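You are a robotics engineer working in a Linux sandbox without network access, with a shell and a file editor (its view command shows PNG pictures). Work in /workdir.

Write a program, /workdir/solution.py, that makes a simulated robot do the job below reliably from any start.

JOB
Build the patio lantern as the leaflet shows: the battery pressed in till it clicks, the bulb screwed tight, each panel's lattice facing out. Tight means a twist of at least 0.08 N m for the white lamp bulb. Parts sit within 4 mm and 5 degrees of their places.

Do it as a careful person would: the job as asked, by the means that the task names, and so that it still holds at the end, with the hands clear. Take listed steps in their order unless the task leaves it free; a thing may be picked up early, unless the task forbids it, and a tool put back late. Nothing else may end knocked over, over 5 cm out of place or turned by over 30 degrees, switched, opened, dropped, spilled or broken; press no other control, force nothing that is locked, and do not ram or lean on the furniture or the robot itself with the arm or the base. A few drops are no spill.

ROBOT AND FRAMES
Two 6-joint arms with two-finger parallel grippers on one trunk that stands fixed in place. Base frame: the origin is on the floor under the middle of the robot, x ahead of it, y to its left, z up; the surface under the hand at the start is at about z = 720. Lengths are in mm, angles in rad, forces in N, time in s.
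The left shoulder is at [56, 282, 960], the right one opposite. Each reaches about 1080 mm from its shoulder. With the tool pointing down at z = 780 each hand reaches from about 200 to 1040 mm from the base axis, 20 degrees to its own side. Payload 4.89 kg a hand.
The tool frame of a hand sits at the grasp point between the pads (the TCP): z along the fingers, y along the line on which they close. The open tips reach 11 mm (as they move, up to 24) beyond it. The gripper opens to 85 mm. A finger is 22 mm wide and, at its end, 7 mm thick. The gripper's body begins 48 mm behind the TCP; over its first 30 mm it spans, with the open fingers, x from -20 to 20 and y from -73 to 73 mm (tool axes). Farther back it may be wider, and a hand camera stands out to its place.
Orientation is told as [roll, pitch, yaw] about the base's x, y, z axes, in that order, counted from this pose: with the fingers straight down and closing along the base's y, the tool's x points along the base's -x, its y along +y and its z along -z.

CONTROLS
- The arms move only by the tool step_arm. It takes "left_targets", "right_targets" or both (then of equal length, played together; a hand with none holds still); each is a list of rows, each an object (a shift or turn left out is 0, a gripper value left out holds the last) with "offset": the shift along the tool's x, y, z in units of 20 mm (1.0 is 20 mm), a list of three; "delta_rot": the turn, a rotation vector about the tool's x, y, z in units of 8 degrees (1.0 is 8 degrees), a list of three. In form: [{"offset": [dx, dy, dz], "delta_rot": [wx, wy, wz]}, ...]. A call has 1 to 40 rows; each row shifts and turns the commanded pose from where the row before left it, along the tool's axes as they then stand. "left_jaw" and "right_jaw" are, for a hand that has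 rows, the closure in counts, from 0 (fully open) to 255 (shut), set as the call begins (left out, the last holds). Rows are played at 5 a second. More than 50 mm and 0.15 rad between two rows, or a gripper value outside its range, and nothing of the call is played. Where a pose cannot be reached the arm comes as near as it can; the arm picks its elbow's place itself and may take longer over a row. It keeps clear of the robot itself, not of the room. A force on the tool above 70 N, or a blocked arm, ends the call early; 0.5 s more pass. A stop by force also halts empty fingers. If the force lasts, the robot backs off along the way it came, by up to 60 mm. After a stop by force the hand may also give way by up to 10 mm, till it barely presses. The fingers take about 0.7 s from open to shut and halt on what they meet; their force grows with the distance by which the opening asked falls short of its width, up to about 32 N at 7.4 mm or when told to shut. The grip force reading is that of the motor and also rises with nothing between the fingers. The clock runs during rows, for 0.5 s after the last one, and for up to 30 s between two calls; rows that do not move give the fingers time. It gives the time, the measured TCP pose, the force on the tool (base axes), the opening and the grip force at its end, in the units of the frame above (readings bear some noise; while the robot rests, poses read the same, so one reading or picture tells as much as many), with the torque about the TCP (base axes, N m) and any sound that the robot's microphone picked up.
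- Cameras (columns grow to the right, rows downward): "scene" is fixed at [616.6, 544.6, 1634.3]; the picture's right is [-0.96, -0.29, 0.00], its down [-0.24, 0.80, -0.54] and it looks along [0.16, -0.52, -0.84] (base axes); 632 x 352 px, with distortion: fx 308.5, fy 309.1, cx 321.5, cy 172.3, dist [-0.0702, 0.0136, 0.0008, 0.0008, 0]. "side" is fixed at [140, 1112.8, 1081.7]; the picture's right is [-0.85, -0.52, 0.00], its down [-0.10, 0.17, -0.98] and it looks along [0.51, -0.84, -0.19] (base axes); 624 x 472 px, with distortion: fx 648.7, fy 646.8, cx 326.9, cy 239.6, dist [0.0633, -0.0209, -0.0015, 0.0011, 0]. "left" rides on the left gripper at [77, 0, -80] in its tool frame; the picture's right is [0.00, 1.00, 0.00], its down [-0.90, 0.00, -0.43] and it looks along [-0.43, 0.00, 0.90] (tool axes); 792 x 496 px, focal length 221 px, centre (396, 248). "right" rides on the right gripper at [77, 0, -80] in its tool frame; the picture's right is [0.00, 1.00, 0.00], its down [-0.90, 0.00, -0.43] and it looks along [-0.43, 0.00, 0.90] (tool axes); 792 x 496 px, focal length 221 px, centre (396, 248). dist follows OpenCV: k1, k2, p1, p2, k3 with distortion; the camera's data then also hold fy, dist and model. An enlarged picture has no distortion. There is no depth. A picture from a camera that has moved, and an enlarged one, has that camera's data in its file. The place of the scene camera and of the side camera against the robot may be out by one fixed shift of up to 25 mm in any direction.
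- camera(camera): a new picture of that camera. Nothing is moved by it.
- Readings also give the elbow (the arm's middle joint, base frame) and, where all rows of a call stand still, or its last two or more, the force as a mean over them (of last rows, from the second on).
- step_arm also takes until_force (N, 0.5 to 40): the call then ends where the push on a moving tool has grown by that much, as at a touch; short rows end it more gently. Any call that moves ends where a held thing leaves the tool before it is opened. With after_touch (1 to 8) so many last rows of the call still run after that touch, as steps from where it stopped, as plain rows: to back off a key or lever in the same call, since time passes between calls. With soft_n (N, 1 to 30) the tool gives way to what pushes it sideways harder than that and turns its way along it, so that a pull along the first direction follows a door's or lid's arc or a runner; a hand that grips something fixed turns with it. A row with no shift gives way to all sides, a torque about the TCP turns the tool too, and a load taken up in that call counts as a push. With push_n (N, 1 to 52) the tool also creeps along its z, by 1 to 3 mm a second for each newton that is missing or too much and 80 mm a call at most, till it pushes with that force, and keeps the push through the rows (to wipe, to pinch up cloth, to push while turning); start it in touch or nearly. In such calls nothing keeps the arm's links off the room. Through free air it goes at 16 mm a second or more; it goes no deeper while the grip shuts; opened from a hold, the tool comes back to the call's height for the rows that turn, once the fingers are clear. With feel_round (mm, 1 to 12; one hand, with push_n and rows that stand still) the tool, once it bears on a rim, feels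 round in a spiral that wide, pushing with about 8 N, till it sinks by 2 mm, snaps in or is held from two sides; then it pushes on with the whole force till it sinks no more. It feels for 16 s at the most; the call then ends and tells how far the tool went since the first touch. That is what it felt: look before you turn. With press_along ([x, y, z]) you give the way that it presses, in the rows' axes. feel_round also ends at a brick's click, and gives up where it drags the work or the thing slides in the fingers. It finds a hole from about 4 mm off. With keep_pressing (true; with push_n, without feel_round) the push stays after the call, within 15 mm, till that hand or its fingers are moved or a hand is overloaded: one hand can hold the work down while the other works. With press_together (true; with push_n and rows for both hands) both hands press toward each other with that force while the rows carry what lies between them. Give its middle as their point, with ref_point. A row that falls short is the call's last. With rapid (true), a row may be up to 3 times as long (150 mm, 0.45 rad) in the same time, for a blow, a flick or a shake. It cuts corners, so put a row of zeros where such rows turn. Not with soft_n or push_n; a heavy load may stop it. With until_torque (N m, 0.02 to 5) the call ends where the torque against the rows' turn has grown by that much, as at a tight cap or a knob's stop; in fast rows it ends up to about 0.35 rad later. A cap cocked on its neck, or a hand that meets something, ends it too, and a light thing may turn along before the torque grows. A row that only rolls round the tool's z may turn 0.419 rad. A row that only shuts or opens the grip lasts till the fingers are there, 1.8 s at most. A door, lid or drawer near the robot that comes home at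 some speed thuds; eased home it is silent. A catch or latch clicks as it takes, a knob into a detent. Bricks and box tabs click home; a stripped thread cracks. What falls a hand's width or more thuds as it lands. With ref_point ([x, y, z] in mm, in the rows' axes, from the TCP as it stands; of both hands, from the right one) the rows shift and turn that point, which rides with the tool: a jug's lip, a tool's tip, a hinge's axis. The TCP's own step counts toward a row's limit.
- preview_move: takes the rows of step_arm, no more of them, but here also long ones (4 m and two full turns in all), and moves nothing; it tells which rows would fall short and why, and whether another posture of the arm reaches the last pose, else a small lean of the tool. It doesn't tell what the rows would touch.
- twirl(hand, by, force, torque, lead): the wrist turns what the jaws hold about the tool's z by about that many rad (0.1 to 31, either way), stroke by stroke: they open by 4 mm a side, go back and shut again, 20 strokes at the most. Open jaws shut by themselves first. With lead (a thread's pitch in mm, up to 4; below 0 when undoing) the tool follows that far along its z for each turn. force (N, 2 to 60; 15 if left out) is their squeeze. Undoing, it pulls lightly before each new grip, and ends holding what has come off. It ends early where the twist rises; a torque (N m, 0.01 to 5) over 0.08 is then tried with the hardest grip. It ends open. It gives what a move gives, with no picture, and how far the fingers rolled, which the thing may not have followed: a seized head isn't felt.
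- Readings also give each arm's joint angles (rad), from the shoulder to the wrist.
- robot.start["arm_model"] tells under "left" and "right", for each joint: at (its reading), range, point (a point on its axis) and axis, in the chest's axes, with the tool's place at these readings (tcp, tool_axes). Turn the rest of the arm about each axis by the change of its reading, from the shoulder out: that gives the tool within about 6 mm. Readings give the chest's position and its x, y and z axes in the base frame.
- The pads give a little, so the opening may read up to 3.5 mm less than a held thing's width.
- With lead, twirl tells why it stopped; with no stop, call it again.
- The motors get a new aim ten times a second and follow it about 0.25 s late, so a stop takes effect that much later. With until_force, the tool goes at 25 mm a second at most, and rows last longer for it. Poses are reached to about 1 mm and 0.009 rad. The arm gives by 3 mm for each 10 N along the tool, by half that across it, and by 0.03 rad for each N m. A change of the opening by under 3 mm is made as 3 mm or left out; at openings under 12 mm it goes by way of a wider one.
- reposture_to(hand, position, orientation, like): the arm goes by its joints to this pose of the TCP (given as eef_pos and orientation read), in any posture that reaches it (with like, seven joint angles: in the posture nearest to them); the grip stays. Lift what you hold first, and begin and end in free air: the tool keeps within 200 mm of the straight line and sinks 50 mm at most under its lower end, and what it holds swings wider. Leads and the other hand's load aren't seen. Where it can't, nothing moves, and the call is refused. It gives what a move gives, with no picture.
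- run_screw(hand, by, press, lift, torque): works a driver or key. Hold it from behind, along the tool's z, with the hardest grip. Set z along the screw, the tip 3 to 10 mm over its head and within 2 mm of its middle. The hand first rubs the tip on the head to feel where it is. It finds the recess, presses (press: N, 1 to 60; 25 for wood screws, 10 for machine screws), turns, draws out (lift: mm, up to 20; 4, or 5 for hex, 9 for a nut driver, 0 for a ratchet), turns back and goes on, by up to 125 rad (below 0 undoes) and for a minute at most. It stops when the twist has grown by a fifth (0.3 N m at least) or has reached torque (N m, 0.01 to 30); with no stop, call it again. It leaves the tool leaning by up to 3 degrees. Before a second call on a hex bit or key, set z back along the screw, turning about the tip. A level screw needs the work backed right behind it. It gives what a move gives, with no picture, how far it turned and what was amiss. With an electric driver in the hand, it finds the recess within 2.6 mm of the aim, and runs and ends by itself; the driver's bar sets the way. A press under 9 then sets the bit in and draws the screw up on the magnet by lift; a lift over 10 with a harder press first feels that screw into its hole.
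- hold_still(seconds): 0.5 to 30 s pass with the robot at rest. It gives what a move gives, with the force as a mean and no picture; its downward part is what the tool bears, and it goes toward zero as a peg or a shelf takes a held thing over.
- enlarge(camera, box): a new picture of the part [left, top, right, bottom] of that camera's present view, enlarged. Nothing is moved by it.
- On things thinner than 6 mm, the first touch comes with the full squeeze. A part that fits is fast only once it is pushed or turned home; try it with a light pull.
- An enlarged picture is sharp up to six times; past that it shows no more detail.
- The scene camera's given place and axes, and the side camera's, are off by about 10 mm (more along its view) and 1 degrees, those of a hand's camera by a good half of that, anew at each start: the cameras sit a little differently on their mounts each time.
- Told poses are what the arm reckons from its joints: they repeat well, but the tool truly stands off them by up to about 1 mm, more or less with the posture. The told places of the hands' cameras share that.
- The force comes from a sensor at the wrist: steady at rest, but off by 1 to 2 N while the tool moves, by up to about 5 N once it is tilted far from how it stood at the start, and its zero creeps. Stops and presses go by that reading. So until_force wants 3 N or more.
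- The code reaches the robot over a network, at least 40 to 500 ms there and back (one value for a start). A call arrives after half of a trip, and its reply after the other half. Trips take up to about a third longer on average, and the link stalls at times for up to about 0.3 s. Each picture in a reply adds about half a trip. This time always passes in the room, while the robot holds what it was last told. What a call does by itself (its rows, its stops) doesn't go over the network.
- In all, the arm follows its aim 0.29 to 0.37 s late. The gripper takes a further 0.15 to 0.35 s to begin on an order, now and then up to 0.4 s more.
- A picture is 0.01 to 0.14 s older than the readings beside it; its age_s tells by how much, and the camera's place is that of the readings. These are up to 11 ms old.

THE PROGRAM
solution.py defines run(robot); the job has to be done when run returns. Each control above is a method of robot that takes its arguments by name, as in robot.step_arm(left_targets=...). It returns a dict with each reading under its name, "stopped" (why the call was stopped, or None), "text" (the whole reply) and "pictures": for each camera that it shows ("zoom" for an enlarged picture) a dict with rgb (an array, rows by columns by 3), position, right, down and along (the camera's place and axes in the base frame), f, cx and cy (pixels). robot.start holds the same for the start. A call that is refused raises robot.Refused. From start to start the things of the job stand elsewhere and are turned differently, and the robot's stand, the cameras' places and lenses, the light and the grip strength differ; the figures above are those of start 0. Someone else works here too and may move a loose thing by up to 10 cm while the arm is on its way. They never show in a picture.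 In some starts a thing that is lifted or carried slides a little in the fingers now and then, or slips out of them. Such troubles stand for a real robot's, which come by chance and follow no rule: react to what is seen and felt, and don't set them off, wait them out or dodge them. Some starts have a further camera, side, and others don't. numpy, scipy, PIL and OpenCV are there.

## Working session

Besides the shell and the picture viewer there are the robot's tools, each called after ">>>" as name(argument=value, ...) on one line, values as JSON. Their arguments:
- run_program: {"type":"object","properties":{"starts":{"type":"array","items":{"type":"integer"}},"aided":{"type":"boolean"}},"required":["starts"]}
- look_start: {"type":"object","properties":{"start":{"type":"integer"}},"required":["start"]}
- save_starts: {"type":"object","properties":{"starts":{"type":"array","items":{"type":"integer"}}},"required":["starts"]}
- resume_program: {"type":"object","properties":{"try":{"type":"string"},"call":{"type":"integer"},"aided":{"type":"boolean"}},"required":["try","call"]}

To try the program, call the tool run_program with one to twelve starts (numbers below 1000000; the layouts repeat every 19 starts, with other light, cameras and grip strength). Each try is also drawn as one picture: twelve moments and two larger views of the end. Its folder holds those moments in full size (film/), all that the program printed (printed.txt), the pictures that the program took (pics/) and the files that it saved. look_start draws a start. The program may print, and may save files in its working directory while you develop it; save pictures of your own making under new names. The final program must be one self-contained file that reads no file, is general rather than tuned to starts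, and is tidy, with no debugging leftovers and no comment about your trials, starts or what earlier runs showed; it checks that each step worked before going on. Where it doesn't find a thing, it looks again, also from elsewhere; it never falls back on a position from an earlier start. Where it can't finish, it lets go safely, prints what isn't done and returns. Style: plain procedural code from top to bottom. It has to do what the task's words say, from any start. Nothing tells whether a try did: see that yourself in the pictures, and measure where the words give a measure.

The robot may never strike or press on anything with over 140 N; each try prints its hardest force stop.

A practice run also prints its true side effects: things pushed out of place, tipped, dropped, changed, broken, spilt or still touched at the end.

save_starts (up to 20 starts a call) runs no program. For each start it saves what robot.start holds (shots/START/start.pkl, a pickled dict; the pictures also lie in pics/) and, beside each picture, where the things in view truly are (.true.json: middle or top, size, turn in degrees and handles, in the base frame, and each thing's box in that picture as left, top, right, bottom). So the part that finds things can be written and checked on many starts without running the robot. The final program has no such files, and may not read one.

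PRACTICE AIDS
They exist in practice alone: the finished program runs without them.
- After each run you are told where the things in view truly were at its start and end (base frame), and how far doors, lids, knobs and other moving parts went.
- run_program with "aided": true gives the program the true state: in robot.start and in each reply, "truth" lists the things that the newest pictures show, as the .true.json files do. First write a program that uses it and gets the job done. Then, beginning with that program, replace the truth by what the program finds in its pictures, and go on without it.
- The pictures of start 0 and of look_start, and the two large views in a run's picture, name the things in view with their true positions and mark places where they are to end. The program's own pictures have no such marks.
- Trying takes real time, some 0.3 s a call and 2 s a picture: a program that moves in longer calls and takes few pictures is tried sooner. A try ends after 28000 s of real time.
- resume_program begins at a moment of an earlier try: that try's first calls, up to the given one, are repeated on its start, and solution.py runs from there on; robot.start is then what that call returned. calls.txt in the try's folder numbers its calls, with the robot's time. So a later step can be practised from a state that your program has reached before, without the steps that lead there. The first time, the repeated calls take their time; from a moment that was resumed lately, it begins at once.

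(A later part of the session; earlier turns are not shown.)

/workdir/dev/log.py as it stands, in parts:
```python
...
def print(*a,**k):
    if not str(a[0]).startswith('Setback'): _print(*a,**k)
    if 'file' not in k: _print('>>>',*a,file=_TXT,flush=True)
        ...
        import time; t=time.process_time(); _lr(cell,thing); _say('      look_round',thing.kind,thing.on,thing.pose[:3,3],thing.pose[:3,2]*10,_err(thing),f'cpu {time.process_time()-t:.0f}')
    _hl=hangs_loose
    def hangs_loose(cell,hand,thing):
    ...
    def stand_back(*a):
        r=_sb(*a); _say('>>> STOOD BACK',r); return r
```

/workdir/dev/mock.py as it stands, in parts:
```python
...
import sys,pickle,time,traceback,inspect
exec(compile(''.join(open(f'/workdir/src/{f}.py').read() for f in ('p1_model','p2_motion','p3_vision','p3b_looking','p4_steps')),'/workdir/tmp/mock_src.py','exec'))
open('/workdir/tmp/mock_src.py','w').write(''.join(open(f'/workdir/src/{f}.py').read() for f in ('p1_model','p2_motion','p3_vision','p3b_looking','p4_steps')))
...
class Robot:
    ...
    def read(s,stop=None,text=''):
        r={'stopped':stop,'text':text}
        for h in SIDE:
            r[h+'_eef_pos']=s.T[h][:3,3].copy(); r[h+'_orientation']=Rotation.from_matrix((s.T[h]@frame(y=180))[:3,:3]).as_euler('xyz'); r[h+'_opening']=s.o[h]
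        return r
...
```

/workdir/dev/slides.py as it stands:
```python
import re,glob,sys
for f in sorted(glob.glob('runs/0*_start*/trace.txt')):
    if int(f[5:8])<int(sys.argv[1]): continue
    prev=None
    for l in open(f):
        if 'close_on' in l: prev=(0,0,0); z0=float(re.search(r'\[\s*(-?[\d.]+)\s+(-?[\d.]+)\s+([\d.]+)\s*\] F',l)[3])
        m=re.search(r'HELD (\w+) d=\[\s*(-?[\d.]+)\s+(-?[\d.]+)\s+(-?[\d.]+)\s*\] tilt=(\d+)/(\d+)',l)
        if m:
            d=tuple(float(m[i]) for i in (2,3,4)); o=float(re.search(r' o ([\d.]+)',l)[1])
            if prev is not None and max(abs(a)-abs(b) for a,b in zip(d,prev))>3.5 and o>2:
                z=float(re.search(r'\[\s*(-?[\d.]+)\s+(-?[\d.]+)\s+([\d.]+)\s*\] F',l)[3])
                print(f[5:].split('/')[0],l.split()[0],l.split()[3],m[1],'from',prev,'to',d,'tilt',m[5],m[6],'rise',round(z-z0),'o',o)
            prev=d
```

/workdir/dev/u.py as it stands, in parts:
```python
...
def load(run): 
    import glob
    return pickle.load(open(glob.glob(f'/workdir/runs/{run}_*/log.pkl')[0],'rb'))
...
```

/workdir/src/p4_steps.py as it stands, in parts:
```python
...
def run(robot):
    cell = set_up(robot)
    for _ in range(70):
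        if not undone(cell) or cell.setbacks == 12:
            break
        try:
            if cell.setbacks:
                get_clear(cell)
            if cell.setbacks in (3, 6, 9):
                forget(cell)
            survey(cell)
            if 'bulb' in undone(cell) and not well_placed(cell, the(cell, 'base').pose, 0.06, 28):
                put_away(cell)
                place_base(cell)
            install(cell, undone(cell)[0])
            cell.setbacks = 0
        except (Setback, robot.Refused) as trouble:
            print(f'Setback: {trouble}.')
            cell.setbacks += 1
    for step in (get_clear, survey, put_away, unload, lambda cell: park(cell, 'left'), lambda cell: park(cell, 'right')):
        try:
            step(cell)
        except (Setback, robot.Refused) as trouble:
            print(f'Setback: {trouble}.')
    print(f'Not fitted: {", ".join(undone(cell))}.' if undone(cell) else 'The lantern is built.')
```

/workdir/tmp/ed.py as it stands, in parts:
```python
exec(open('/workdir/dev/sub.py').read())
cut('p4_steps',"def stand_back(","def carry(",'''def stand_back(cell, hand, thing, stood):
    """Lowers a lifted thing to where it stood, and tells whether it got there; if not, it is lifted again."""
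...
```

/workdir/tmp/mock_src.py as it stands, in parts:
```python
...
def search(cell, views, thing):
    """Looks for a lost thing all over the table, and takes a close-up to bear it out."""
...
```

```bash
cd /workdir; for s in $(seq 62 73); do echo -n "$s: "; grep '>>>' runs/025_start$s/trace.txt | sed 's/>>> //;s/STOOD BACK/SB/;s/Setback: //;s/The lantern is built.//' | uniq -c | sed 's/^ *1 //;s/^ *//' | tr '\n' ';'; echo; done; grep -n -m1 -B45 -A6 'Setback' runs/025_start65/trace.txt | grep -v -e cand -e enlarge | cut -c1-210
```

```text
62: ;
63: 7 the battery slipped out of the fingers.;;
64: the roof slipped out of the fingers.;;
65: the battery slipped out of the fingers.;5 the battery does not keep still.;the battery is not where it was.;the battery cannot be seen anywhere.;the battery does not keep still.;3 the battery cannot be seen anywhere.;Not fitted: battery, bulb, post, post, post, post, panel, panel, panel, panel, roof.;
66: ;
67: the fingers missed the base.;;
68: ;
69: the bulb is not where it was.;;
70: the battery slipped out of the fingers.;the battery is not where it was.;;
71: the battery slipped out of the fingers.;;
72: ;
73: the bulb is not where it was.;2 the battery slipped out of the fingers.;LOOSE post 18;SB True;;
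259-  post holder d=[0.8 2.5 0. ] yaw=-0.1 tilt=0.0/0
260-  roof d=[1.  1.6 0. ] yaw=0.5 tilt=0.0/0
261-  battery d=[ 3.1  0.8 -0. ] yaw=-0.1 tilt=90.0/90
262-  bulb d=[-0.6  1.1  0. ] yaw=2.4 tilt=90.0/90
263-  post d=[ 1.   2.6 -0. ] yaw=-0.1 tilt=0.0/0
264-  post d=[0.9 2.5 0. ] yaw=-0.1 tilt=0.0/0
265-  post d=[0.8 2.5 0. ] yaw=-0.1 tilt=0.0/0
266-  post d=[0.7 2.4 0.1] yaw=-0.1 tilt=0.0/0
267-  panel d=[1.3 0.6 0.3] yaw=-0.1 tilt=3.0/3
268-  panel d=[0.7 1.2 0.4] yaw=-0.1 tilt=3.0/3
269-  panel d=[0.1 0.7 0.4] yaw=-0.1 tilt=3.0/3
270-  panel d=[-0.5  1.2  0.4] yaw=-0.1 tilt=3.0/3
271-54 t=152 l take_hand/park/travel 14  [ 472.   539.4 1079.9] F [ 0.9  0.9 -0.5] o 85.2  
272-55 t=153 l travel/settle/glide 2  [ 469.6  539.5 1079.8] F [-0.2  0.  -0.7] o 85.2  
273-56 t=158 r drag_base/reach_for/travel 21 {'right_jaw': 81} [822.  -60.5 954.3] F [-0.1 -0.2  0.2] o 58.5  
274-57 t=164 r drag_base/reach_for/travel 6 {'until_force': 15} [821.9 -60.6 821.8] F [0.  0.1 0.1] o 58.0  
276-      fit [58] base 0.97 d=[ 1.3 -0.7 -0.4] yaw=-0.6 tilt=0.0/0
277-59 t=165 r reach_for/go/glide 2  [822.3 -60.4 806.3] F [-0.3 -0.1  0.3] o 58.0  
278-60 t=167 r drag_base/go/glide 5  [821.9 -60.5 779.8] F [-0.4  0.   0.4] o 58.0  
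279-61 t=169 r place_base/drag_base/glide 8 {'until_force': 5} [821.8 -60.4 768.9] F [-0.4  0.5  0.9] o 58.5  ["stopped in row 8 (right hand): the force on the tool changed by as much as was asked; the commande
280-62 t=170 r drag_base/go/glide 2  [821.9 -60.4 772. ] F [-0.2  0.2 -0.4] o 58.5  
281-63 t=172 r drag_base/close_on/set_jaws 2 {'right_jaw': 255} [820.8 -60.2 772.1] F [-5.5  0.8  1.6] o 39.6  
282-64 t=175 r place_base/drag_base/glide 11  [719.1 -50.7 773. ] F [ 8.  -1.6  0. ] o 39.3 HELD base d=[-2.5  0.8  0.6] tilt=0/1 
283-65 t=178 r drag_base/let_go/set_jaws 2 {'right_jaw': 71} [719.  -50.7 773. ] F [ 0.1  0.3 -0.1] o 61.2  
284-66 t=179 r let_go/go/glide 5  [719.4 -51.8 817.4] F [-0.2  0.2 -0.3] o 61.2  
286-      fit [67] base 0.98 d=[ 0.8 -0.9 -0. ] yaw=-0.5 tilt=0.0/0
287-68 t=181 r take_hand/park/travel 4  [718.8 -51.9 948.9] F [-0.4 -0.2 -0.2] o 61.2  
288-69 t=186 r take_hand/park/travel 21  [ 471.5 -541.9 1077.7] F [ 0.   0.5 -0.3] o 61.2  
289-70 t=187 r travel/settle/glide 2  [ 469.7 -540.2 1080.9] F [ 0.1  0.5 -0.6] o 61.2  
290-71 t=191 l take_hold/reach_for/travel 16 {'left_jaw': 5} [618.6 250.8 950.8] F [ 1.   1.2 -0.6] o 85.2  
291-72 t=198 l take_hold/reach_for/travel 7 {'until_force': 15} [618.2 250.3 794.6] F [ 1.   0.3 -0.5] o 85.2  
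292-73 t=199 l travel/settle/glide 2  [619.5 252.  794.9] F [ 0.7  0.9 -0.8] o 85.2  
294-      fit [74] battery 0.98 d=[-0.2 -0.3 -0. ] yaw=0.1 tilt=90.0/90
295-75 t=200 l reach_for/go/glide 2  [615.9 250.7 779.5] F [ 0.7  1.  -1. ] o 85.2  
297-      fit [76] battery 0.96 d=[-0.4 -0.6 -0. ] yaw=0.0 tilt=90.0/90
298-77 t=202 l reach_for/go/glide 2  [615.8 250.7 779.6] F [ 0.7  0.8 -0.7] o 85.2  
299-78 t=204 l pick_up/take_hold/glide 7 {'until_force': 8} [615.7 250.6 745. ] F [ 1.7  0.2 -1.5] o 85.2  
300-79 t=206 l take_hold/close_on/set_jaws 2 {'left_jaw': 255} [615.7 250.6 745.1] F [ 1.8  0.8 -1.4] o 60.0  
301-80 t=208 l pick_up/go/glide 6  [616.1 250.8 795.3] F [ 1.   0.7 -2.5] o 60.0 HELD battery d=[ 0.4 -0.2 -0. ] tilt=90/90 
302-81 t=210 l set_down/carry/travel 5  [615.4 250.9 963.7] F [ 1.   1.  -2.2] o 60.0 HELD battery d=[ 1.1 -1.   0.1] tilt=90/90 
303-82 t=214 l set_down/carry/travel 33  [623.6 307.5 955.8] F [ 2.   1.9 -0.7] o 36.0 HELD battery d=[-269.1  228.8  843.7] tilt=124/47 ['heard: thud', 'stopped in row 22 (left hand): the held thing left the t
304:>>> Setback: the battery slipped out of the fingers.
305-83 t=216 l get_clear/set_jaws 2 {'left_jaw': 87} [623.7 307.6 955.6] F [ 1.5  2.3 -1.6] o 56.4  ['heard: thud']
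306-left mount [5.9 2.7 0.3] [0.07, 0.54, 0.59]
307-right mount [-2.9  4.   6.1] [0.02, 0.28, 1.11]
308-  base d=[ 0.8 -0.9 -0. ] yaw=-0.5 tilt=0.0/0
309-  leaflet d=[-3.5  2.1  0. ] yaw=0.2 tilt=30.0/0
310-  panel holder d=[-0.1  1.3 -0. ] yaw=-0.1 tilt=0.0/0
```

```bash
cd /workdir && for s in 63 70 71 73; do echo "== $s"; grep -B4 'battery slipped' runs/025_start$s/trace.txt | grep -v -e cand -e enlarge -e '^--' -e '>>>' | sed 's/stopped in row/row/; s/the held thing left the tool.*/LEFT/' | cut -c1-200; done; grep -B4 'battery slipped' runs/023_start44/trace.txt | cut -c1-200;  grep -B4 'roof slipped' runs/025_start64/trace.txt | cut -c1-200
```

```text
== 63
63 t=175 l take_hold/close_on/set_jaws 2 {'left_jaw': 255} [641.  474.8 744.6] F [-0.8  2.   1.8] o 60.2  
64 t=177 l pick_up/go/glide 6  [640.5 474.8 794.6] F [-0.8  2.3  0.1] o 60.2 HELD battery d=[ 1.3 -0.  -0.8] tilt=90/90 
65 t=179 l set_down/carry/travel 5  [640.5 475.  962.7] F [-0.6  2.2  0.3] o 60.2 HELD battery d=[ 1.5  0.1 -0.8] tilt=90/90 
66 t=184 l set_down/carry/travel 28  [620.2 429.6 957.1] F [1.1 2.6 1. ] o 8.0 HELD battery d=[-211.5   79.    90.6] tilt=90/8 ['heard: thud', 'row 26 (left hand): LEFT
84 t=229 l take_hold/close_on/set_jaws 2 {'left_jaw': 255} [584.  526.2 744.9] F [0.  0.7 0.9] o 60.8  
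85 t=231 l pick_up/go/glide 6  [583.9 526.2 794.8] F [-0.2  0.6 -0.4] o 60.8 HELD battery d=[ 1.6  0.4 -1. ] tilt=90/89 
86 t=233 l set_down/carry/travel 5  [583.8 526.8 962.5] F [-0.1  1.  -0.6] o 60.8 HELD battery d=[ 1.7 -0.8 -1.5] tilt=90/89 
87 t=240 l set_down/carry/travel 32  [652.6 546.3 961.9] F [1.6 2.3 0.4] o 49.6 HELD battery d=[-205.7   95.8   63.5] tilt=47/0 ['heard: thud', 'row 32 (left hand): LEFT
120 t=336 l reach_for/go/glide 2  [641.4 539.8 798.6] F [ 0.3 -0.1  0.3] o 46.4  
121 t=338 l pick_up/take_hold/glide 8 {'until_force': 8} [641.5 540.  763.9] F [-0.2  0.   0.6] o 46.4  
122 t=340 l take_hold/close_on/set_jaws 2 {'left_jaw': 255} [641.6 540.  763.9] F [-0.1  0.3  0.3] o 22.1  
123 t=341 l pick_up/go/glide 7  [641.4 539.8 813.5] F [ 0.2  0.3 -0.4] o 0.0 HELD battery d=[-22.7 -15.4  56.4] tilt=90/0 ['row 7 (left hand): LEFT
      fit [192, 193] battery 1.00 d=[ 0.1 -1.  -0.6] yaw=0.0 tilt=0.5/0
194 t=529 l insert/carry/travel 5  [640.8 540.1 970.1] F [0.1 0.5 0. ] o 0.0 HELD battery d=[  0.7 188.  206.5] tilt=114/0 ['heard: thud', 'row 5 (left hand): LEFT
212 t=571 l take_hold/close_on/set_jaws 2 {'left_jaw': 255} [817.1 642.1 744. ] F [ 1.1 -0.3 -0.2] o 60.2  
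213 t=573 l pick_up/go/glide 6  [817.3 642.3 793.7] F [ 1.1 -0.8 -2.2] o 60.2 HELD battery d=[ 1.5  0.2 -1.9] tilt=90/89 
214 t=574 l set_down/carry/travel 5  [817.2 642.2 962. ] F [ 1.4 -0.2 -1.8] o 60.2 HELD battery d=[ 1.5  0.2 -1.5] tilt=90/89 
215 t=578 l set_down/carry/travel 18  [688.8 568.4 918.9] F [0.9 2.5 0.3] o 49.3 HELD battery d=[-112.3  -10.9  134.7] tilt=90/17 ['heard: thud', 'row 14 (left hand): LEFT
231 t=622 l pick_up/take_hold/glide 7 {'until_force': 8} [667.9 551.2 744.7] F [ 2.2 -1.3 -0.8] o 83.2  
232 t=624 l take_hold/close_on/set_jaws 2 {'left_jaw': 255} [667.8 551.2 744.8] F [ 2.3 -1.7 -0.9] o 60.2  
233 t=626 l pick_up/go/glide 6  [668.1 551.2 794.9] F [ 2.1 -1.7 -2.4] o 60.2 HELD battery d=[ 1.4 -0.8 -0.8] tilt=90/90 
234 t=628 l set_down/carry/travel 5  [667.9 551.3 963. ] F [ 2.5 -1.8 -1.8] o 49.3 HELD battery d=[104.1  -0.5 181.3] tilt=90/90 ['heard: thud', 'row 5 (left hand): LEFT
279 t=763 l pick_up/go/glide 6  [667.4 552.6 794.3] F [ 2.6 -1.7 -2.8] o 60.2 HELD battery d=[1.  1.1 0. ] tilt=90/90 
280 t=764 l set_down/carry/travel 5  [666.9 552.5 962.6] F [ 2.6 -1.7 -2.9] o 60.2 HELD battery d=[ 1.1  1.1 -0.8] tilt=90/90 
281 t=772 l set_down/carry/travel 33  [651.2 547.9 961. ] F [2.3 2.9 0.1] o 60.2 HELD battery d=[ 0.7  0.7 -0.1] tilt=0/0 
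282 t=776 l set_down/carry/travel 7 {'until_force': 15} [651.1 547.9 857.6] F [1.6 2.6 1.2] o 31.4 HELD battery d=[-96.1   3.5  53.5] tilt=0/0 ['heard: thud', 'row 3 (left hand): LEFT
== 70
121 t=318 l pick_up/take_hold/glide 7 {'until_force': 8} [675.5 274.6 745.1] F [-0.3  0.5 -0.1] o 82.5  
122 t=321 l take_hold/close_on/set_jaws 2 {'left_jaw': 255} [675.5 274.6 745.3] F [-0.1  0.7 -0.1] o 60.1  
123 t=322 l pick_up/go/glide 6  [675.4 274.4 795.1] F [ 0.   0.6 -1.8] o 60.1 HELD battery d=[ 1.  -1.4 -1.2] tilt=90/90 
124 t=324 l set_down/carry/travel 5  [675.1 274.2 922.7] F [-0.1  1.  -1.2] o 8.8 HELD battery d=[ 82.8   0.4 156.6] tilt=90/90 ['row 4 (left hand): LEFT
== 71
65 t=182 l pick_up/go/glide 6  [540.5 300.7 791.2] F [-0.1 -0.6 -0.4] o 60.0 HELD battery d=[ 0.1 -1.1 -0.4] tilt=90/91 
66 t=183 l go/settle/glide 2  [540.2 299.5 792. ] F [ 0.1 -0.1 -0.8] o 60.0 HELD battery d=[-0.1 -1.  -0.6] tilt=90/90 
67 t=184 l go/settle/glide 2  [539.3 300.7 791.5] F [ 0.4 -0.2 -0.7] o 60.0 HELD battery d=[-1.1 -0.2 -0.1] tilt=90/90 
68 t=186 l set_down/carry/travel 5  [539.9 300.4 937.1] F [ 0.1  0.2 -0.1] o 29.6 HELD battery d=[ -9.7 -19.2 195.5] tilt=90/90 ['row 5 (left hand): LEFT
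== 73
124 t=331 l pick_up/go/glide 6  [701.5 144.6 791.3] F [ 0.5  0.4 -1.3] o 60.2 HELD battery d=[ 1.   1.7 -0.3] tilt=90/90 
125 t=333 l set_down/carry/travel 5  [701.2 144.8 959. ] F [ 0.   0.  -2.4] o 60.2 HELD battery d=[ 0.8  1.4 -0.6] tilt=90/90 
126 t=338 l set_down/carry/travel 20  [640.3 181.1 954.1] F [ 0.8  0.1 -1.4] o 60.2 HELD battery d=[ 0.6  1.3 -0.5] tilt=90/90 
127 t=343 l set_down/carry/travel 7 {'until_force': 15} [640.6 181.5 838.7] F [ 0.3  0.2 -0.8] o 38.4 HELD battery d=[-0.7  0.8 97.1] tilt=90/90 ['heard: thud', 'row 4 (left hand): LEFT
163 t=439 l reach_for/go/glide 2  [639.3 180.1 799. ] F [ 0.9 -0.5 -0.4] o 46.4  
164 t=441 l pick_up/take_hold/glide 8 {'until_force': 8} [639.4 180.1 763.7] F [ 0.4 -0.4 -0.4] o 46.4  
165 t=443 l take_hold/close_on/set_jaws 2 {'left_jaw': 255} [639.4 180.1 763.7] F [ 0.8 -0.4 -0.5] o 22.1  
166 t=444 l pick_up/go/glide 7  [639.2 180.1 804.8] F [ 0.1  0.6 -0.1] o 0.0 HELD battery d=[ 1.2  5.  41. ] tilt=0/0 ['row 6 (left hand): LEFT
78 t=223 l reach_for/go/glide 2  [612.2 420.4 798.9] F [0.6 0.  0.3] o 46.4  
79 t=226 l pick_up/take_hold/glide 7 {'until_force': 8} [612.7 420.5 763.9] F [0.7 0.4 0.5] o 46.4  
80 t=227 l take_hold/close_on/set_jaws 2 {'left_jaw': 255} [612.6 420.4 763.8] F [0.  0.3 0.8] o 22.0  
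81 t=229 l pick_up/go/glide 7  [612.7 420.5 813.8] F [ 0.1 -0.4 -0.4] o 0.0 HELD battery d=[-8.2 -7.9 50. ] tilt=0/0 ['stopped in row 7 (left hand): the held thing left the tool; the commanded pose is
>>> Setback: the battery slipped out of the fingers.
431 look_with_both/close_up/picture_of enlarge {'camera': 'right', 'box': [149, 80, 647, 391]}
432 look_with_both/close_up/picture_of enlarge {'camera': 'left', 'box': [198, 293, 330, 376]}
      fit [431, 432] roof 0.86 d=[-0.5 -1.  -0.2] yaw=-0.4 tilt=0.2/0
433 t=888 r insert/carry/travel 5  [ 635.  -300.7  984.2] F [ 0.3  0.3 -0.8] o 0.0 HELD roof d=[ -0.2   0.7 200.2] tilt=0/0 ['heard: thud', 'stopped in row 5 (right hand): the held thing left the tool
>>> Setback: the roof slipped out of the fingers.
```

View /workdir/runs/025_start65/film.png

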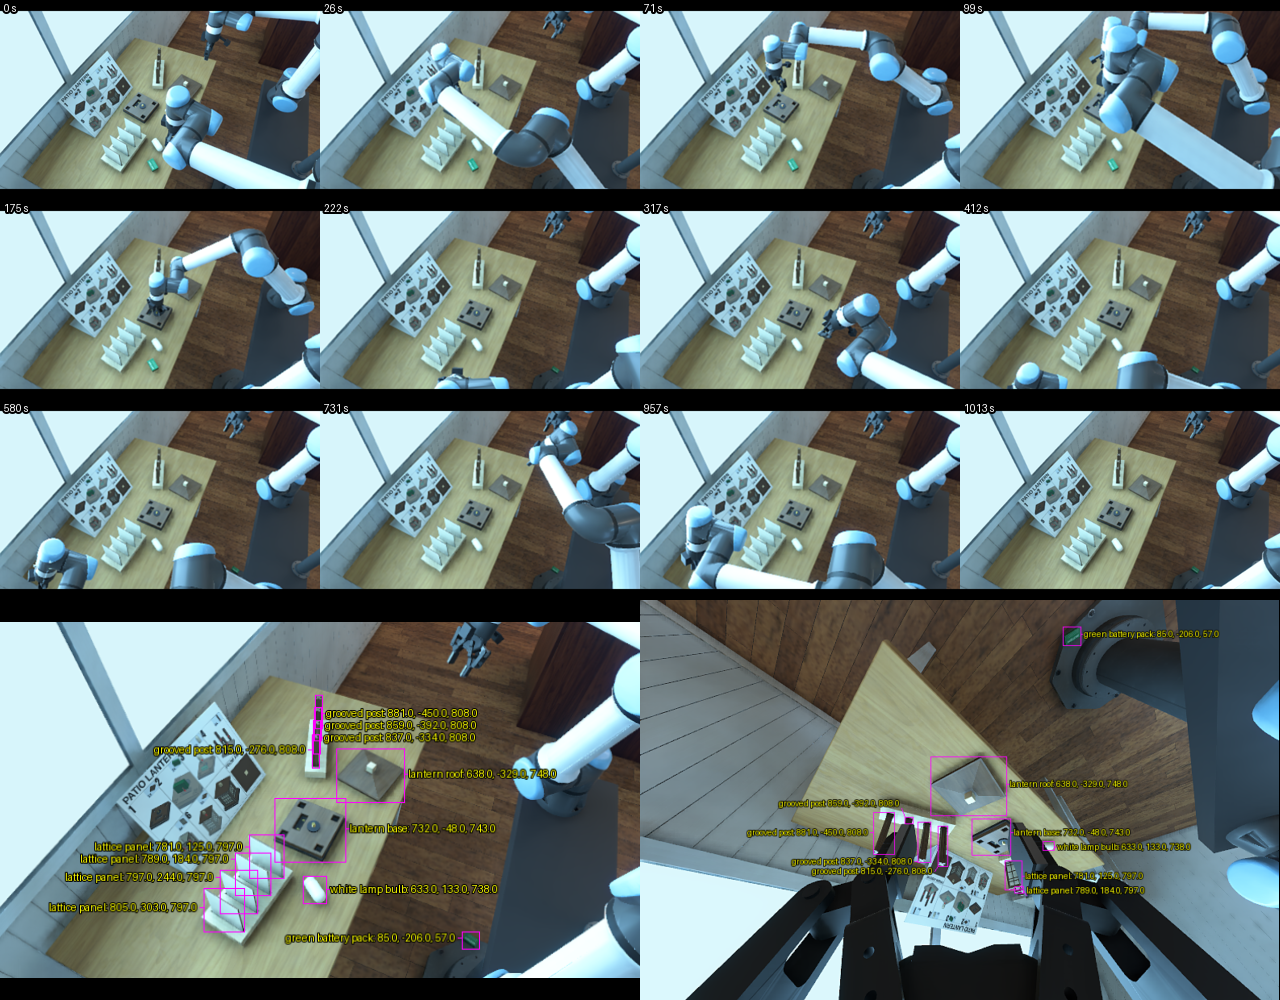

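```bash
cd /workdir && python3 - <<'EOF'
import pickle,glob,re
import numpy as np
for d in sorted(glob.glob('runs/02[1-5]_start*')):
    out=[]
    for f in sorted(glob.glob(d+'/v0*.pkl'))[20:110:3]:
        c=pickle.load(open(f,'rb'))[0]
        for t in c.things:
            if t.on in ('left','right'): out.append((t.kind[:3],t.on[0],round(c.reading[t.on+'_grasp_force'])))
    L=open(d+'/trace.txt').read().split('\n'); ev=[]
    for i,l in enumerate(L):
        if 'slipped out' in l:
            p=L[i-1]; m=re.search(r'\[\s*(-?[\d.]+)\s+(-?[\d.]+)\s+([\d.]+)\s*\] F',p); ev.append(f"{l.split()[3]}@{p.split()[3].split('/')[-1]}{float(m[3]):.0f}")
    print(d[5:],sorted(set(x[2] for x in out)),' '.join(ev))
EOF
```

```text
021_start24 [19, 20, 22, 23, 24] panel@glide912
021_start25 [20, 23, 24] 
021_start26 [24, 25, 27, 28] 
021_start27 [24, 25, 27, 28] 
021_start28 [22, 24, 25] 
021_start29 [24, 25, 26, 28, 29] roof@glide819
021_start30 [18, 19, 22] 
021_start31 [25, 26, 28, 29] 
021_start32 [28, 29, 31, 32] 
021_start33 [18, 19, 21, 22] 
021_start34 [23, 24, 26, 27] 
021_start35 [20, 21, 23, 24] 
022_start36 [33, 34, 36, 37] 
022_start37 [24, 25, 27, 28] 
022_start38 [37, 38] 
022_start39 [27, 28, 30, 31] 
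022_start40 [37, 38, 40, 41] 
022_start41 [31, 32, 34, 35, 36] 
022_start42 [35, 36, 38, 39] 
022_start43 [23, 24, 26, 27] panel@travel1056 panel@glide910
023_start44 [21, 22, 25] battery@glide814
023_start45 [34, 35, 38] post@glide924
023_start46 [29, 30, 32, 33] 
023_start47 [24, 25, 27, 28, 29] 
023_start48 [25, 26, 28, 29] 
023_start49 [38, 39, 41, 42] 
023_start50 [34, 37, 38] 
023_start51 [37, 40, 41] 
023_start52 [30, 31, 33, 34] 
023_start53 [38, 39, 41, 42] 
023_start54 [40, 41, 43, 44] 
023_start55 [25, 26, 28, 29] 
024_start56 [26, 28, 29] 
024_start57 [31, 34, 35] 
024_start58 [38, 41, 42] 
024_start59 [25, 26] battery@glide795
024_start60 [25, 26, 27, 28] 
024_start61 [19, 20, 22, 23] 
025_start62 [39, 40, 42, 43, 44] 
025_start63 [25] battery@travel957 battery@travel962 battery@glide814 battery@travel970 battery@travel919 battery@travel963 battery@travel858
025_start64 [23, 24, 26, 27] roof@travel984
025_start65 [] battery@travel956
025_start66 [41, 42, 43, 44, 45] 
025_start67 [24, 25] 
025_start68 [32, 33, 36] 
025_start69 [41, 44, 45] 
025_start70 [23, 24] battery@travel923
025_start71 [28, 31, 32] battery@travel937
025_start72 [35, 38, 39] 
025_start73 [28, 29] battery@travel839 battery@glide805
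```

```bash
cd /workdir && python3 dev/slides.py 25 | cut -c1-170; echo; grep HELD runs/025_start63/trace.txt | grep -E 'pick_up/go|carry/travel' | sed -E 's/.*(t=[0-9]+).*HELD (\w+) d=\[(.*)\] tilt=([0-9]+).*/\1 \2 \3/' | cut -c1-44 | paste - - - - | column -t -s $'\t' | head -30
```

```text
025_start63 66 set_down/carry/travel battery from (1.5, 0.1, -0.8) to (-211.5, 79.0, 90.6) tilt 90 8 rise 212 o 8.0
025_start63 87 set_down/carry/travel battery from (1.7, -0.8, -1.5) to (-205.7, 95.8, 63.5) tilt 47 0 rise 217 o 49.6
025_start63 215 set_down/carry/travel battery from (1.5, 0.2, -1.5) to (-112.3, -10.9, 134.7) tilt 90 17 rise 175 o 49.3
025_start63 234 set_down/carry/travel battery from (1.4, -0.8, -0.8) to (104.1, -0.5, 181.3) tilt 90 90 rise 218 o 49.3
025_start63 282 set_down/carry/travel battery from (0.7, 0.7, -0.1) to (-96.1, 3.5, 53.5) tilt 0 0 rise 113 o 31.4
025_start63 497 insert/carry/travel panel from (0.6, 0.1, -0.9) to (0.4, -1.2, 5.9) tilt 1 0 rise 207 o 4.5
025_start63 597 insert/carry/travel panel from (0.4, 1.6, -0.9) to (0.1, 0.4, 9.7) tilt 0 0 rise 207 o 4.5
025_start65 82 set_down/carry/travel battery from (1.1, -1.0, 0.1) to (-269.1, 228.8, 843.7) tilt 124 47 rise 211 o 36.0
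025_start66 469 insert/carry/travel roof from (0.9, -1.4, -0.1) to (0.3, -1.0, 4.2) tilt 0 0 rise 214 o 23.9
025_start70 124 set_down/carry/travel battery from (1.0, -1.4, -1.2) to (82.8, 0.4, 156.6) tilt 90 90 rise 177 o 8.8
025_start70 178 insert/carry/travel battery from (-0.3, -1.1, 0.9) to (-0.1, -1.0, 8.2) tilt 0 0 rise 206 o 22.0
025_start70 493 insert/carry/travel roof from (-0.0, 0.6, -0.0) to (0.1, 0.1, 6.7) tilt 0 0 rise 214 o 23.9
025_start71 68 set_down/carry/travel battery from (-1.1, -0.2, -0.1) to (-9.7, -19.2, 195.5) tilt 90 90 rise 196 o 29.6
025_start73 127 set_down/carry/travel battery from (0.6, 1.3, -0.5) to (-0.7, 0.8, 97.1) tilt 90 90 rise 97 o 38.4
025_start73 350 pick_up/go/glide post from (0, 0, 0) to (6.5, 0.9, 17.3) tilt 3 0 rise 49 o 19.8
bash: column: command not found
```

```bash
cd /workdir && cat > dev/short.py <<'EOF'

# ======== dev: stop after the battery
_undone=undone
def undone(cell):
    r=_undone(cell); return r if 'battery' in r else []
_wp=well_placed
EOF
python3 - <<'EOF'
s=''.join(open(f'/workdir/tmp/src_023/{f}.py').read() for f in ('p1_model','p2_motion','p3_vision','p3b_looking','p4_steps'))
log=open('/workdir/dev/log.py').read(); log=log[:log.index('    _hl=hangs_loose')]
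open('/workdir/solution.py','w').write(s+log+open('/workdir/dev/short.py').read())
EOF
python3 -c "import ast;ast.parse(open('/workdir/solution.py').read())"
```

```text
(no output)
```

>>> run_program(starts=[63,65,70,71], aided=true)

```text
start 63: the program ran to its end; ended at 268 s after 105 calls; force stops 0; side effects: none; picture: runs/026_start63/film.png
truly, at the start (base frame, mm): lantern base middle [735.0, 74.0, 743.0], turned -171.0 degrees; grooved post middle [840.0, -83.0, 808.0], turned -67.0 degrees; grooved post middle [864.0, -140.0, 808.0], turned -67.0 degrees; grooved post middle [889.0, -197.0, 808.0], turned -67.0 degrees; grooved post middle [913.0, -254.0, 808.0], turned -67.0 degrees; lattice panel middle [815.0, 436.0, 797.0], turned 10.0 degrees; lattice panel middle [825.0, 377.0, 797.0], turned 10.0 degrees; lattice panel middle [836.0, 318.0, 797.0], turned 10.0 degrees; lattice panel middle [847.0, 259.0, 797.0], turned 10.0 degrees; lantern roof middle [679.0, -215.0, 748.0], turned -94.0 degrees; green battery pack middle [636.0, 481.0, 731.0], turned 43.0 degrees; white lamp bulb middle [585.0, 248.0, 738.0], turned 14.0 degrees; panel holder middle [830.0, 352.0, 734.0], turned 10.0 degrees; post holder middle [877.0, -169.0, 737.0], turned 23.0 degrees
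truly, at the end (base frame, mm): lantern base middle [735.0, 74.0, 743.0], turned -171.0 degrees; grooved post middle [840.0, -83.0, 808.0], turned -67.0 degrees; grooved post middle [864.0, -140.0, 808.0], turned -67.0 degrees; grooved post middle [889.0, -197.0, 808.0], turned -67.0 degrees; grooved post middle [913.0, -254.0, 808.0], turned -67.0 degrees; lattice panel middle [815.0, 436.0, 797.0], turned 10.0 degrees; lattice panel middle [825.0, 377.0, 797.0], turned 10.0 degrees; lattice panel middle [836.0, 318.0, 797.0], turned 10.0 degrees; lattice panel middle [847.0, 259.0, 797.0], turned 10.0 degrees; lantern roof middle [679.0, -215.0, 748.0], turned -94.0 degrees; green battery pack middle [731.0, 106.0, 752.0], turned 8.0 degrees; white lamp bulb middle [585.0, 248.0, 738.0], turned 14.0 degrees
The lantern is built.

start 65: the program ran to its end; ended at 295 s after 120 calls; force stops 0; side effects: none; picture: runs/026_start65/film.png
truly, at the start (base frame, mm): lantern base middle [832.0, -62.0, 743.0], turned 81.0 degrees; grooved post middle [815.0, -276.0, 808.0], turned -69.0 degrees; grooved post middle [837.0, -334.0, 808.0], turned -69.0 degrees; grooved post middle [859.0, -392.0, 808.0], turned -69.0 degrees; grooved post middle [881.0, -450.0, 808.0], turned -69.0 degrees; lattice panel middle [805.0, 303.0, 797.0], turned -7.0 degrees; lattice panel middle [797.0, 244.0, 797.0], turned -7.0 degrees; lattice panel middle [789.0, 184.0, 797.0], turned -7.0 degrees; lattice panel middle [781.0, 125.0, 797.0], turned -7.0 degrees; lantern roof middle [638.0, -329.0, 748.0], turned -103.0 degrees; green battery pack middle [611.0, 243.0, 731.0], turned 144.0 degrees; white lamp bulb middle [633.0, 133.0, 738.0], turned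 54.0 degrees; panel holder middle [794.0, 218.0, 734.0], turned -7.0 degrees; post holder middle [848.0, -363.0, 737.0], turned 21.0 degrees
truly, at the end (base frame, mm): lantern base middle [730.0, -63.0, 743.0], turned 83.0 degrees; grooved post middle [815.0, -276.0, 808.0], turned -69.0 degrees; grooved post middle [837.0, -334.0, 808.0], turned -69.0 degrees; grooved post middle [859.0, -392.0, 808.0], turned -69.0 degrees; grooved post middle [881.0, -450.0, 808.0], turned -69.0 degrees; lattice panel middle [805.0, 303.0, 797.0], turned -7.0 degrees; lattice panel middle [797.0, 244.0, 797.0], turned -7.0 degrees; lattice panel middle [789.0, 184.0, 797.0], turned -7.0 degrees; lattice panel middle [781.0, 125.0, 797.0], turned -7.0 degrees; lantern roof middle [638.0, -329.0, 748.0], turned -103.0 degrees; green battery pack middle [762.0, -68.0, 752.0], turned -98.0 degrees; white lamp bulb middle [633.0, 133.0, 738.0], turned 54.0 degrees
The lantern is built.

start 70: the program ran to its end; ended at 1249 s after 479 calls; force stops 0; side effects: lantern battery on the floor; picture: runs/026_start70/film.png
truly, at the start (base frame, mm): lantern base middle [829.0, -26.0, 743.0], turned -118.0 degrees; grooved post middle [975.0, -198.0, 808.0], turned -117.0 degrees; grooved post middle [947.0, -254.0, 808.0], turned -117.0 degrees; grooved post middle [918.0, -309.0, 808.0], turned -117.0 degrees; grooved post middle [890.0, -364.0, 808.0], turned -117.0 degrees; lattice panel middle [890.0, 353.0, 797.0], turned -12.0 degrees; lattice panel middle [877.0, 295.0, 797.0], turned -12.0 degrees; lattice panel middle [865.0, 236.0, 797.0], turned -12.0 degrees; lattice panel middle [852.0, 177.0, 797.0], turned -12.0 degrees; lantern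 roof middle [726.0, -271.0, 748.0], turned -97.0 degrees; green battery pack middle [669.0, 293.0, 731.0], turned 101.0 degrees; white lamp bulb middle [643.0, 117.0, 738.0], turned -135.0 degrees; post holder middle [933.0, -281.0, 737.0], turned -27.0 degrees; panel holder middle [872.0, 269.0, 734.0], turned -12.0 degrees
truly, at the end (base frame, mm): lantern base middle [742.0, 16.0, 743.0], turned -129.0 degrees; grooved post middle [975.0, -198.0, 808.0], turned -117.0 degrees; grooved post middle [947.0, -254.0, 808.0], turned -117.0 degrees; grooved post middle [918.0, -309.0, 808.0], turned -117.0 degrees; grooved post middle [890.0, -364.0, 808.0], turned -117.0 degrees; lattice panel middle [890.0, 353.0, 797.0], turned -12.0 degrees; lattice panel middle [877.0, 295.0, 797.0], turned -12.0 degrees; lattice panel middle [865.0, 236.0, 797.0], turned -12.0 degrees; lattice panel middle [852.0, 177.0, 797.0], turned -12.0 degrees; lantern roof middle [726.0, -271.0, 748.0], turned -97.0 degrees; green battery pack middle [175.0, 778.0, 18.0], turned 100.0 degrees; white lamp bulb middle [700.0, 451.0, 757.0], turned 60.0 degrees
Not fitted: battery, bulb, post, post, post, post, panel, panel, panel, panel, roof.

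start 71: the program ran to its end; ended at 328 s after 129 calls; force stops 0; side effects: none; picture: runs/026_start71/film.png
truly, at the start (base frame, mm): lantern base middle [696.0, 22.0, 743.0], turned -13.0 degrees; grooved post middle [800.0, -166.0, 808.0], turned -110.0 degrees; grooved post middle [778.0, -224.0, 808.0], turned -110.0 degrees; grooved post middle [757.0, -282.0, 808.0], turned -110.0 degrees; grooved post middle [735.0, -340.0, 808.0], turned -110.0 degrees; lattice panel middle [768.0, 385.0, 797.0], turned -20.0 degrees; lattice panel middle [748.0, 329.0, 797.0], turned -20.0 degrees; lattice panel middle [728.0, 272.0, 797.0], turned -20.0 degrees; lattice panel middle [708.0, 216.0, 797.0], turned -20.0 degrees; lantern roof middle [559.0, -254.0, 748.0], turned 125.0 degrees; green battery pack middle [540.0, 300.0, 731.0], turned 87.0 degrees; white lamp bulb middle [529.0, 416.0, 738.0], turned -81.0 degrees; panel holder middle [739.0, 304.0, 734.0], turned -20.0 degrees; post holder middle [767.0, -253.0, 737.0], turned -20.0 degrees
truly, at the end (base frame, mm): lantern base middle [696.0, 22.0, 743.0], turned -13.0 degrees; grooved post middle [800.0, -166.0, 808.0], turned -110.0 degrees; grooved post middle [778.0, -224.0, 808.0], turned -110.0 degrees; grooved post middle [757.0, -282.0, 808.0], turned -110.0 degrees; grooved post middle [735.0, -340.0, 808.0], turned -110.0 degrees; lattice panel middle [768.0, 385.0, 797.0], turned -20.0 degrees; lattice panel middle [748.0, 329.0, 797.0], turned -20.0 degrees; lattice panel middle [728.0, 272.0, 797.0], turned -20.0 degrees; lattice panel middle [708.0, 216.0, 797.0], turned -20.0 degrees; lantern roof middle [559.0, -254.0, 748.0], turned 125.0 degrees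; green battery pack middle [688.0, -10.0, 752.0], turned 167.0 degrees; white lamp bulb middle [529.0, 416.0, 738.0], turned -81.0 degrees
The lantern is built.
```

```bash
cd /workdir; for s in 63 65 70 71; do echo "== $s"; grep -B3 'slipped' runs/026_start$s/trace.txt | grep -v -e cand -e enlarge -e '^--' -e '>>>' | sed 's/stopped in row/row/; s/the held thing left the tool.*/LEFT/' | cut -c1-200; done; python3 dev/slides.py 26 | cut -c1-170; grep '>>>' runs/026_start70/trace.txt | uniq -c; cat runs/025_start63/printed.txt | head; sed -n 60,70p runs/025_start63/calls.txt | cut -c1-250
```

```text
== 63
== 65
== 70
128 t=327 l pick_up/go/glide 6  [673.6 273.9 794.6] F [ 0.1  1.  -2. ] o 60.1 HELD battery d=[ 1.6 -0.3 -1.6] tilt=90/90 
129 t=329 l set_down/carry/travel 4  [674.8 274.  939. ] F [ 0.3  0.5 -1.8] o 60.1 HELD battery d=[ 1.6 -0.4 -1.1] tilt=90/90 
130 t=335 l set_down/carry/travel 34  [658.5 271.  928.4] F [ 0.5 -1.3  0.3] o 6.0 HELD battery d=[-417.1   23.5  937.6] tilt=90/28 ['heard: thud, thud', 'row 25 (left hand): LEFT
== 71
026_start70 107 set_down/carry/travel battery from (0.2, -0.6, -0.2) to (0.4, -0.2, 3.9) tilt 90 90 rise 193 o 60.1
026_start70 130 set_down/carry/travel battery from (1.6, -0.4, -1.1) to (-417.1, 23.5, 937.6) tilt 90 28 rise 184 o 6.0
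      1 >>> Setback: the battery slipped out of the fingers.
      2 >>> Setback: the battery is not where it was.
      3 >>> Setback: the battery does not keep still.
      5 >>> Setback: the battery is not where it was.
      1 >>> Setback: the battery does not keep still.
      1 >>> Not fitted: battery, bulb, post, post, post, post, panel, panel, panel, panel, roof.
The lantern is built.
60 169.1 s enlarge
61 170.4 s step_arm
62 172.6 s step_arm
63 175.0 s step_arm
64 176.8 s step_arm
65 178.6 s step_arm
66 184.4 s step_arm
67 185.9 s step_arm
68 192.2 s step_arm
69 192.3 s enlarge
70 196.7 s step_arm
```

```bash
cd /workdir && grep -E 'look_round battery|Setback' runs/026_start70/trace.txt | cut -c1-150 | head -14; grep -E 'look_round battery|Setback' runs/025_start65/trace.txt | cut -c1-150 | head -8;  grep -E 'look_round battery|Setback' runs/025_start70/trace.txt | cut -c1-150 | head -8; grep -m2 -B7 'keep still' runs/026_start70/trace.txt | cut -c1-150; cat dev/ov.py
```

```text
>>> Setback: the battery slipped out of the fingers.
      look_round battery lost [644.7 272.2 734.5] [2.6 4.  8.8] d=[ 474.4 -498.7  732.3] yaw=46.7 tilt=28.3/180 cpu 5
>>> Setback: the battery is not where it was.
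      look_round battery lost [669.6 584.3 750. ] [ 9.8  2.2 -0. ] d=[ 512.2 -189.8  732. ] yaw=2.5 tilt=90.0/180 cpu 4
>>> Setback: the battery is not where it was.
      look_round battery lost [683.4 565.  750. ] [-0.6 10.  -0. ] d=[ 507.2 -195.1  732. ] yaw=83.7 tilt=90.0/180 cpu 5
>>> Setback: the battery does not keep still.
>>> Setback: the battery does not keep still.
>>> Setback: the battery does not keep still.
      look_round battery lost [931.3 657.9 750. ] [-9.  -4.4 -0. ] d=[ 740.1 -128.   732. ] yaw=-163.9 tilt=90.0/180 cpu 4
>>> Setback: the battery is not where it was.
      look_round battery lost [994.8 581.2 750. ] [7.4 6.7 0. ] d=[ 833.2 -184.7  732. ] yaw=32.2 tilt=90.0/180 cpu 4
>>> Setback: the battery is not where it was.
      look_round battery lost [670.5 587.8 750. ] [ 9.8  2.  -0. ] d=[ 513.2 -186.6  732. ] yaw=1.7 tilt=90.0/180 cpu 4
>>> Setback: the battery slipped out of the fingers.
      look_round battery lost [620.4 288.8 742.3] [-3.5  6.4  6.9] d=[529.1 506.3 697.7] yaw=43.8 tilt=46.7/90 cpu 4
>>> Setback: the battery does not keep still.
>>> Setback: the battery does not keep still.
      look_round battery lost [1097.2  596.4  750. ] [-7.5 -6.6  0. ] d=[998.7 790.5 693. ] yaw=146.4 tilt=90.0/90 cpu 3
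>>> Setback: the battery does not keep still.
>>> Setback: the battery does not keep still.
>>> Setback: the battery does not keep still.
>>> Setback: the battery slipped out of the fingers.
      look_round battery None [651.3 250.6 731.5] [ 7.5  6.6 -0.2] d=[ 0.8 -1.5  0.2] yaw=-0.5 tilt=91.0/90 cpu 4
>>> Setback: the battery is not where it was.
      look_round battery None [637.4 347.6 720.4] [ 0.  -0.2 10. ] d=[ 0.5 -0.7  0.4] yaw=0.2 tilt=0.9/0 cpu 4
234 t=625 l go/settle/glide 2  [978.9 586.3 796.1] F [-0.3 -1.2  0.9] o 46.1  
235 look_at/close_up/picture_of enlarge {'camera': 'left', 'box': [246, 172, 516, 341]}
      fit [235] battery 0.74 d=[ 807.8 -173.5  732. ] yaw=-153.3 tilt=90.0/180
236 t=627 l reach_for/go/glide 2  [972.6 597.4 796.2] F [ 0.3 -0.8  0.7] o 46.1  
237 look_at/close_up/picture_of enlarge {'camera': 'left', 'box': [247, 173, 516, 341]}
      fit [237] battery 0.74 d=[ 799.3 -165.9  732. ] yaw=-155.0 tilt=90.0/180
238 t=628 l reach_for/go/glide 2  [964.  604.8 796.5] F [ 0.7 -1.2  0.5] o 46.1  
>>> Setback: the battery does not keep still.
--
245 t=640 l reach_for/go/glide 2  [957.1 613.  796.7] F [-0.2 -0.6  0.8] o 46.1  
246 look_at/close_up/picture_of enlarge {'camera': 'left', 'box': [247, 171, 517, 340]}
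      fit [246] battery 0.74 d=[ 783.3 -151.8  732. ] yaw=-158.1 tilt=90.0/180
247 t=641 l reach_for/go/glide 2  [948.2 619.6 796.2] F [ 0.3 -1.   1.1] o 46.1  
248 look_at/close_up/picture_of enlarge {'camera': 'left', 'box': [247, 171, 518, 340]}
      fit [248] battery 0.73 d=[ 773.3 -146.   732. ] yaw=-159.5 tilt=90.0/180
249 t=642 l reach_for/go/glide 2  [937.9 625.7 796. ] F [ 0.4 -1.1  0.6] o 46.1  
>>> Setback: the battery does not keep still.
# overlay of the state as it was before each picture: ov.py cols run:n ...   (state taken from the last-listed + 1 if given as n@m)
exec(open('/workdir/dev/vu.py').read())
ims=[]
for a in sys.argv[2:]:
    run,n=a.split(':'); n,*m=n.split('@'); c,v=shot(run,int(n))
    if m:
        c2,_=shot(run,int(m[0])); c.things=c2.things
    ims.append(overlay(c,v,[t for t in c.things if t.on is None or t.on in ('left','right')]))
show(ims,int(sys.argv[1]),1 if sys.argv[1]=='2' else .75)
```

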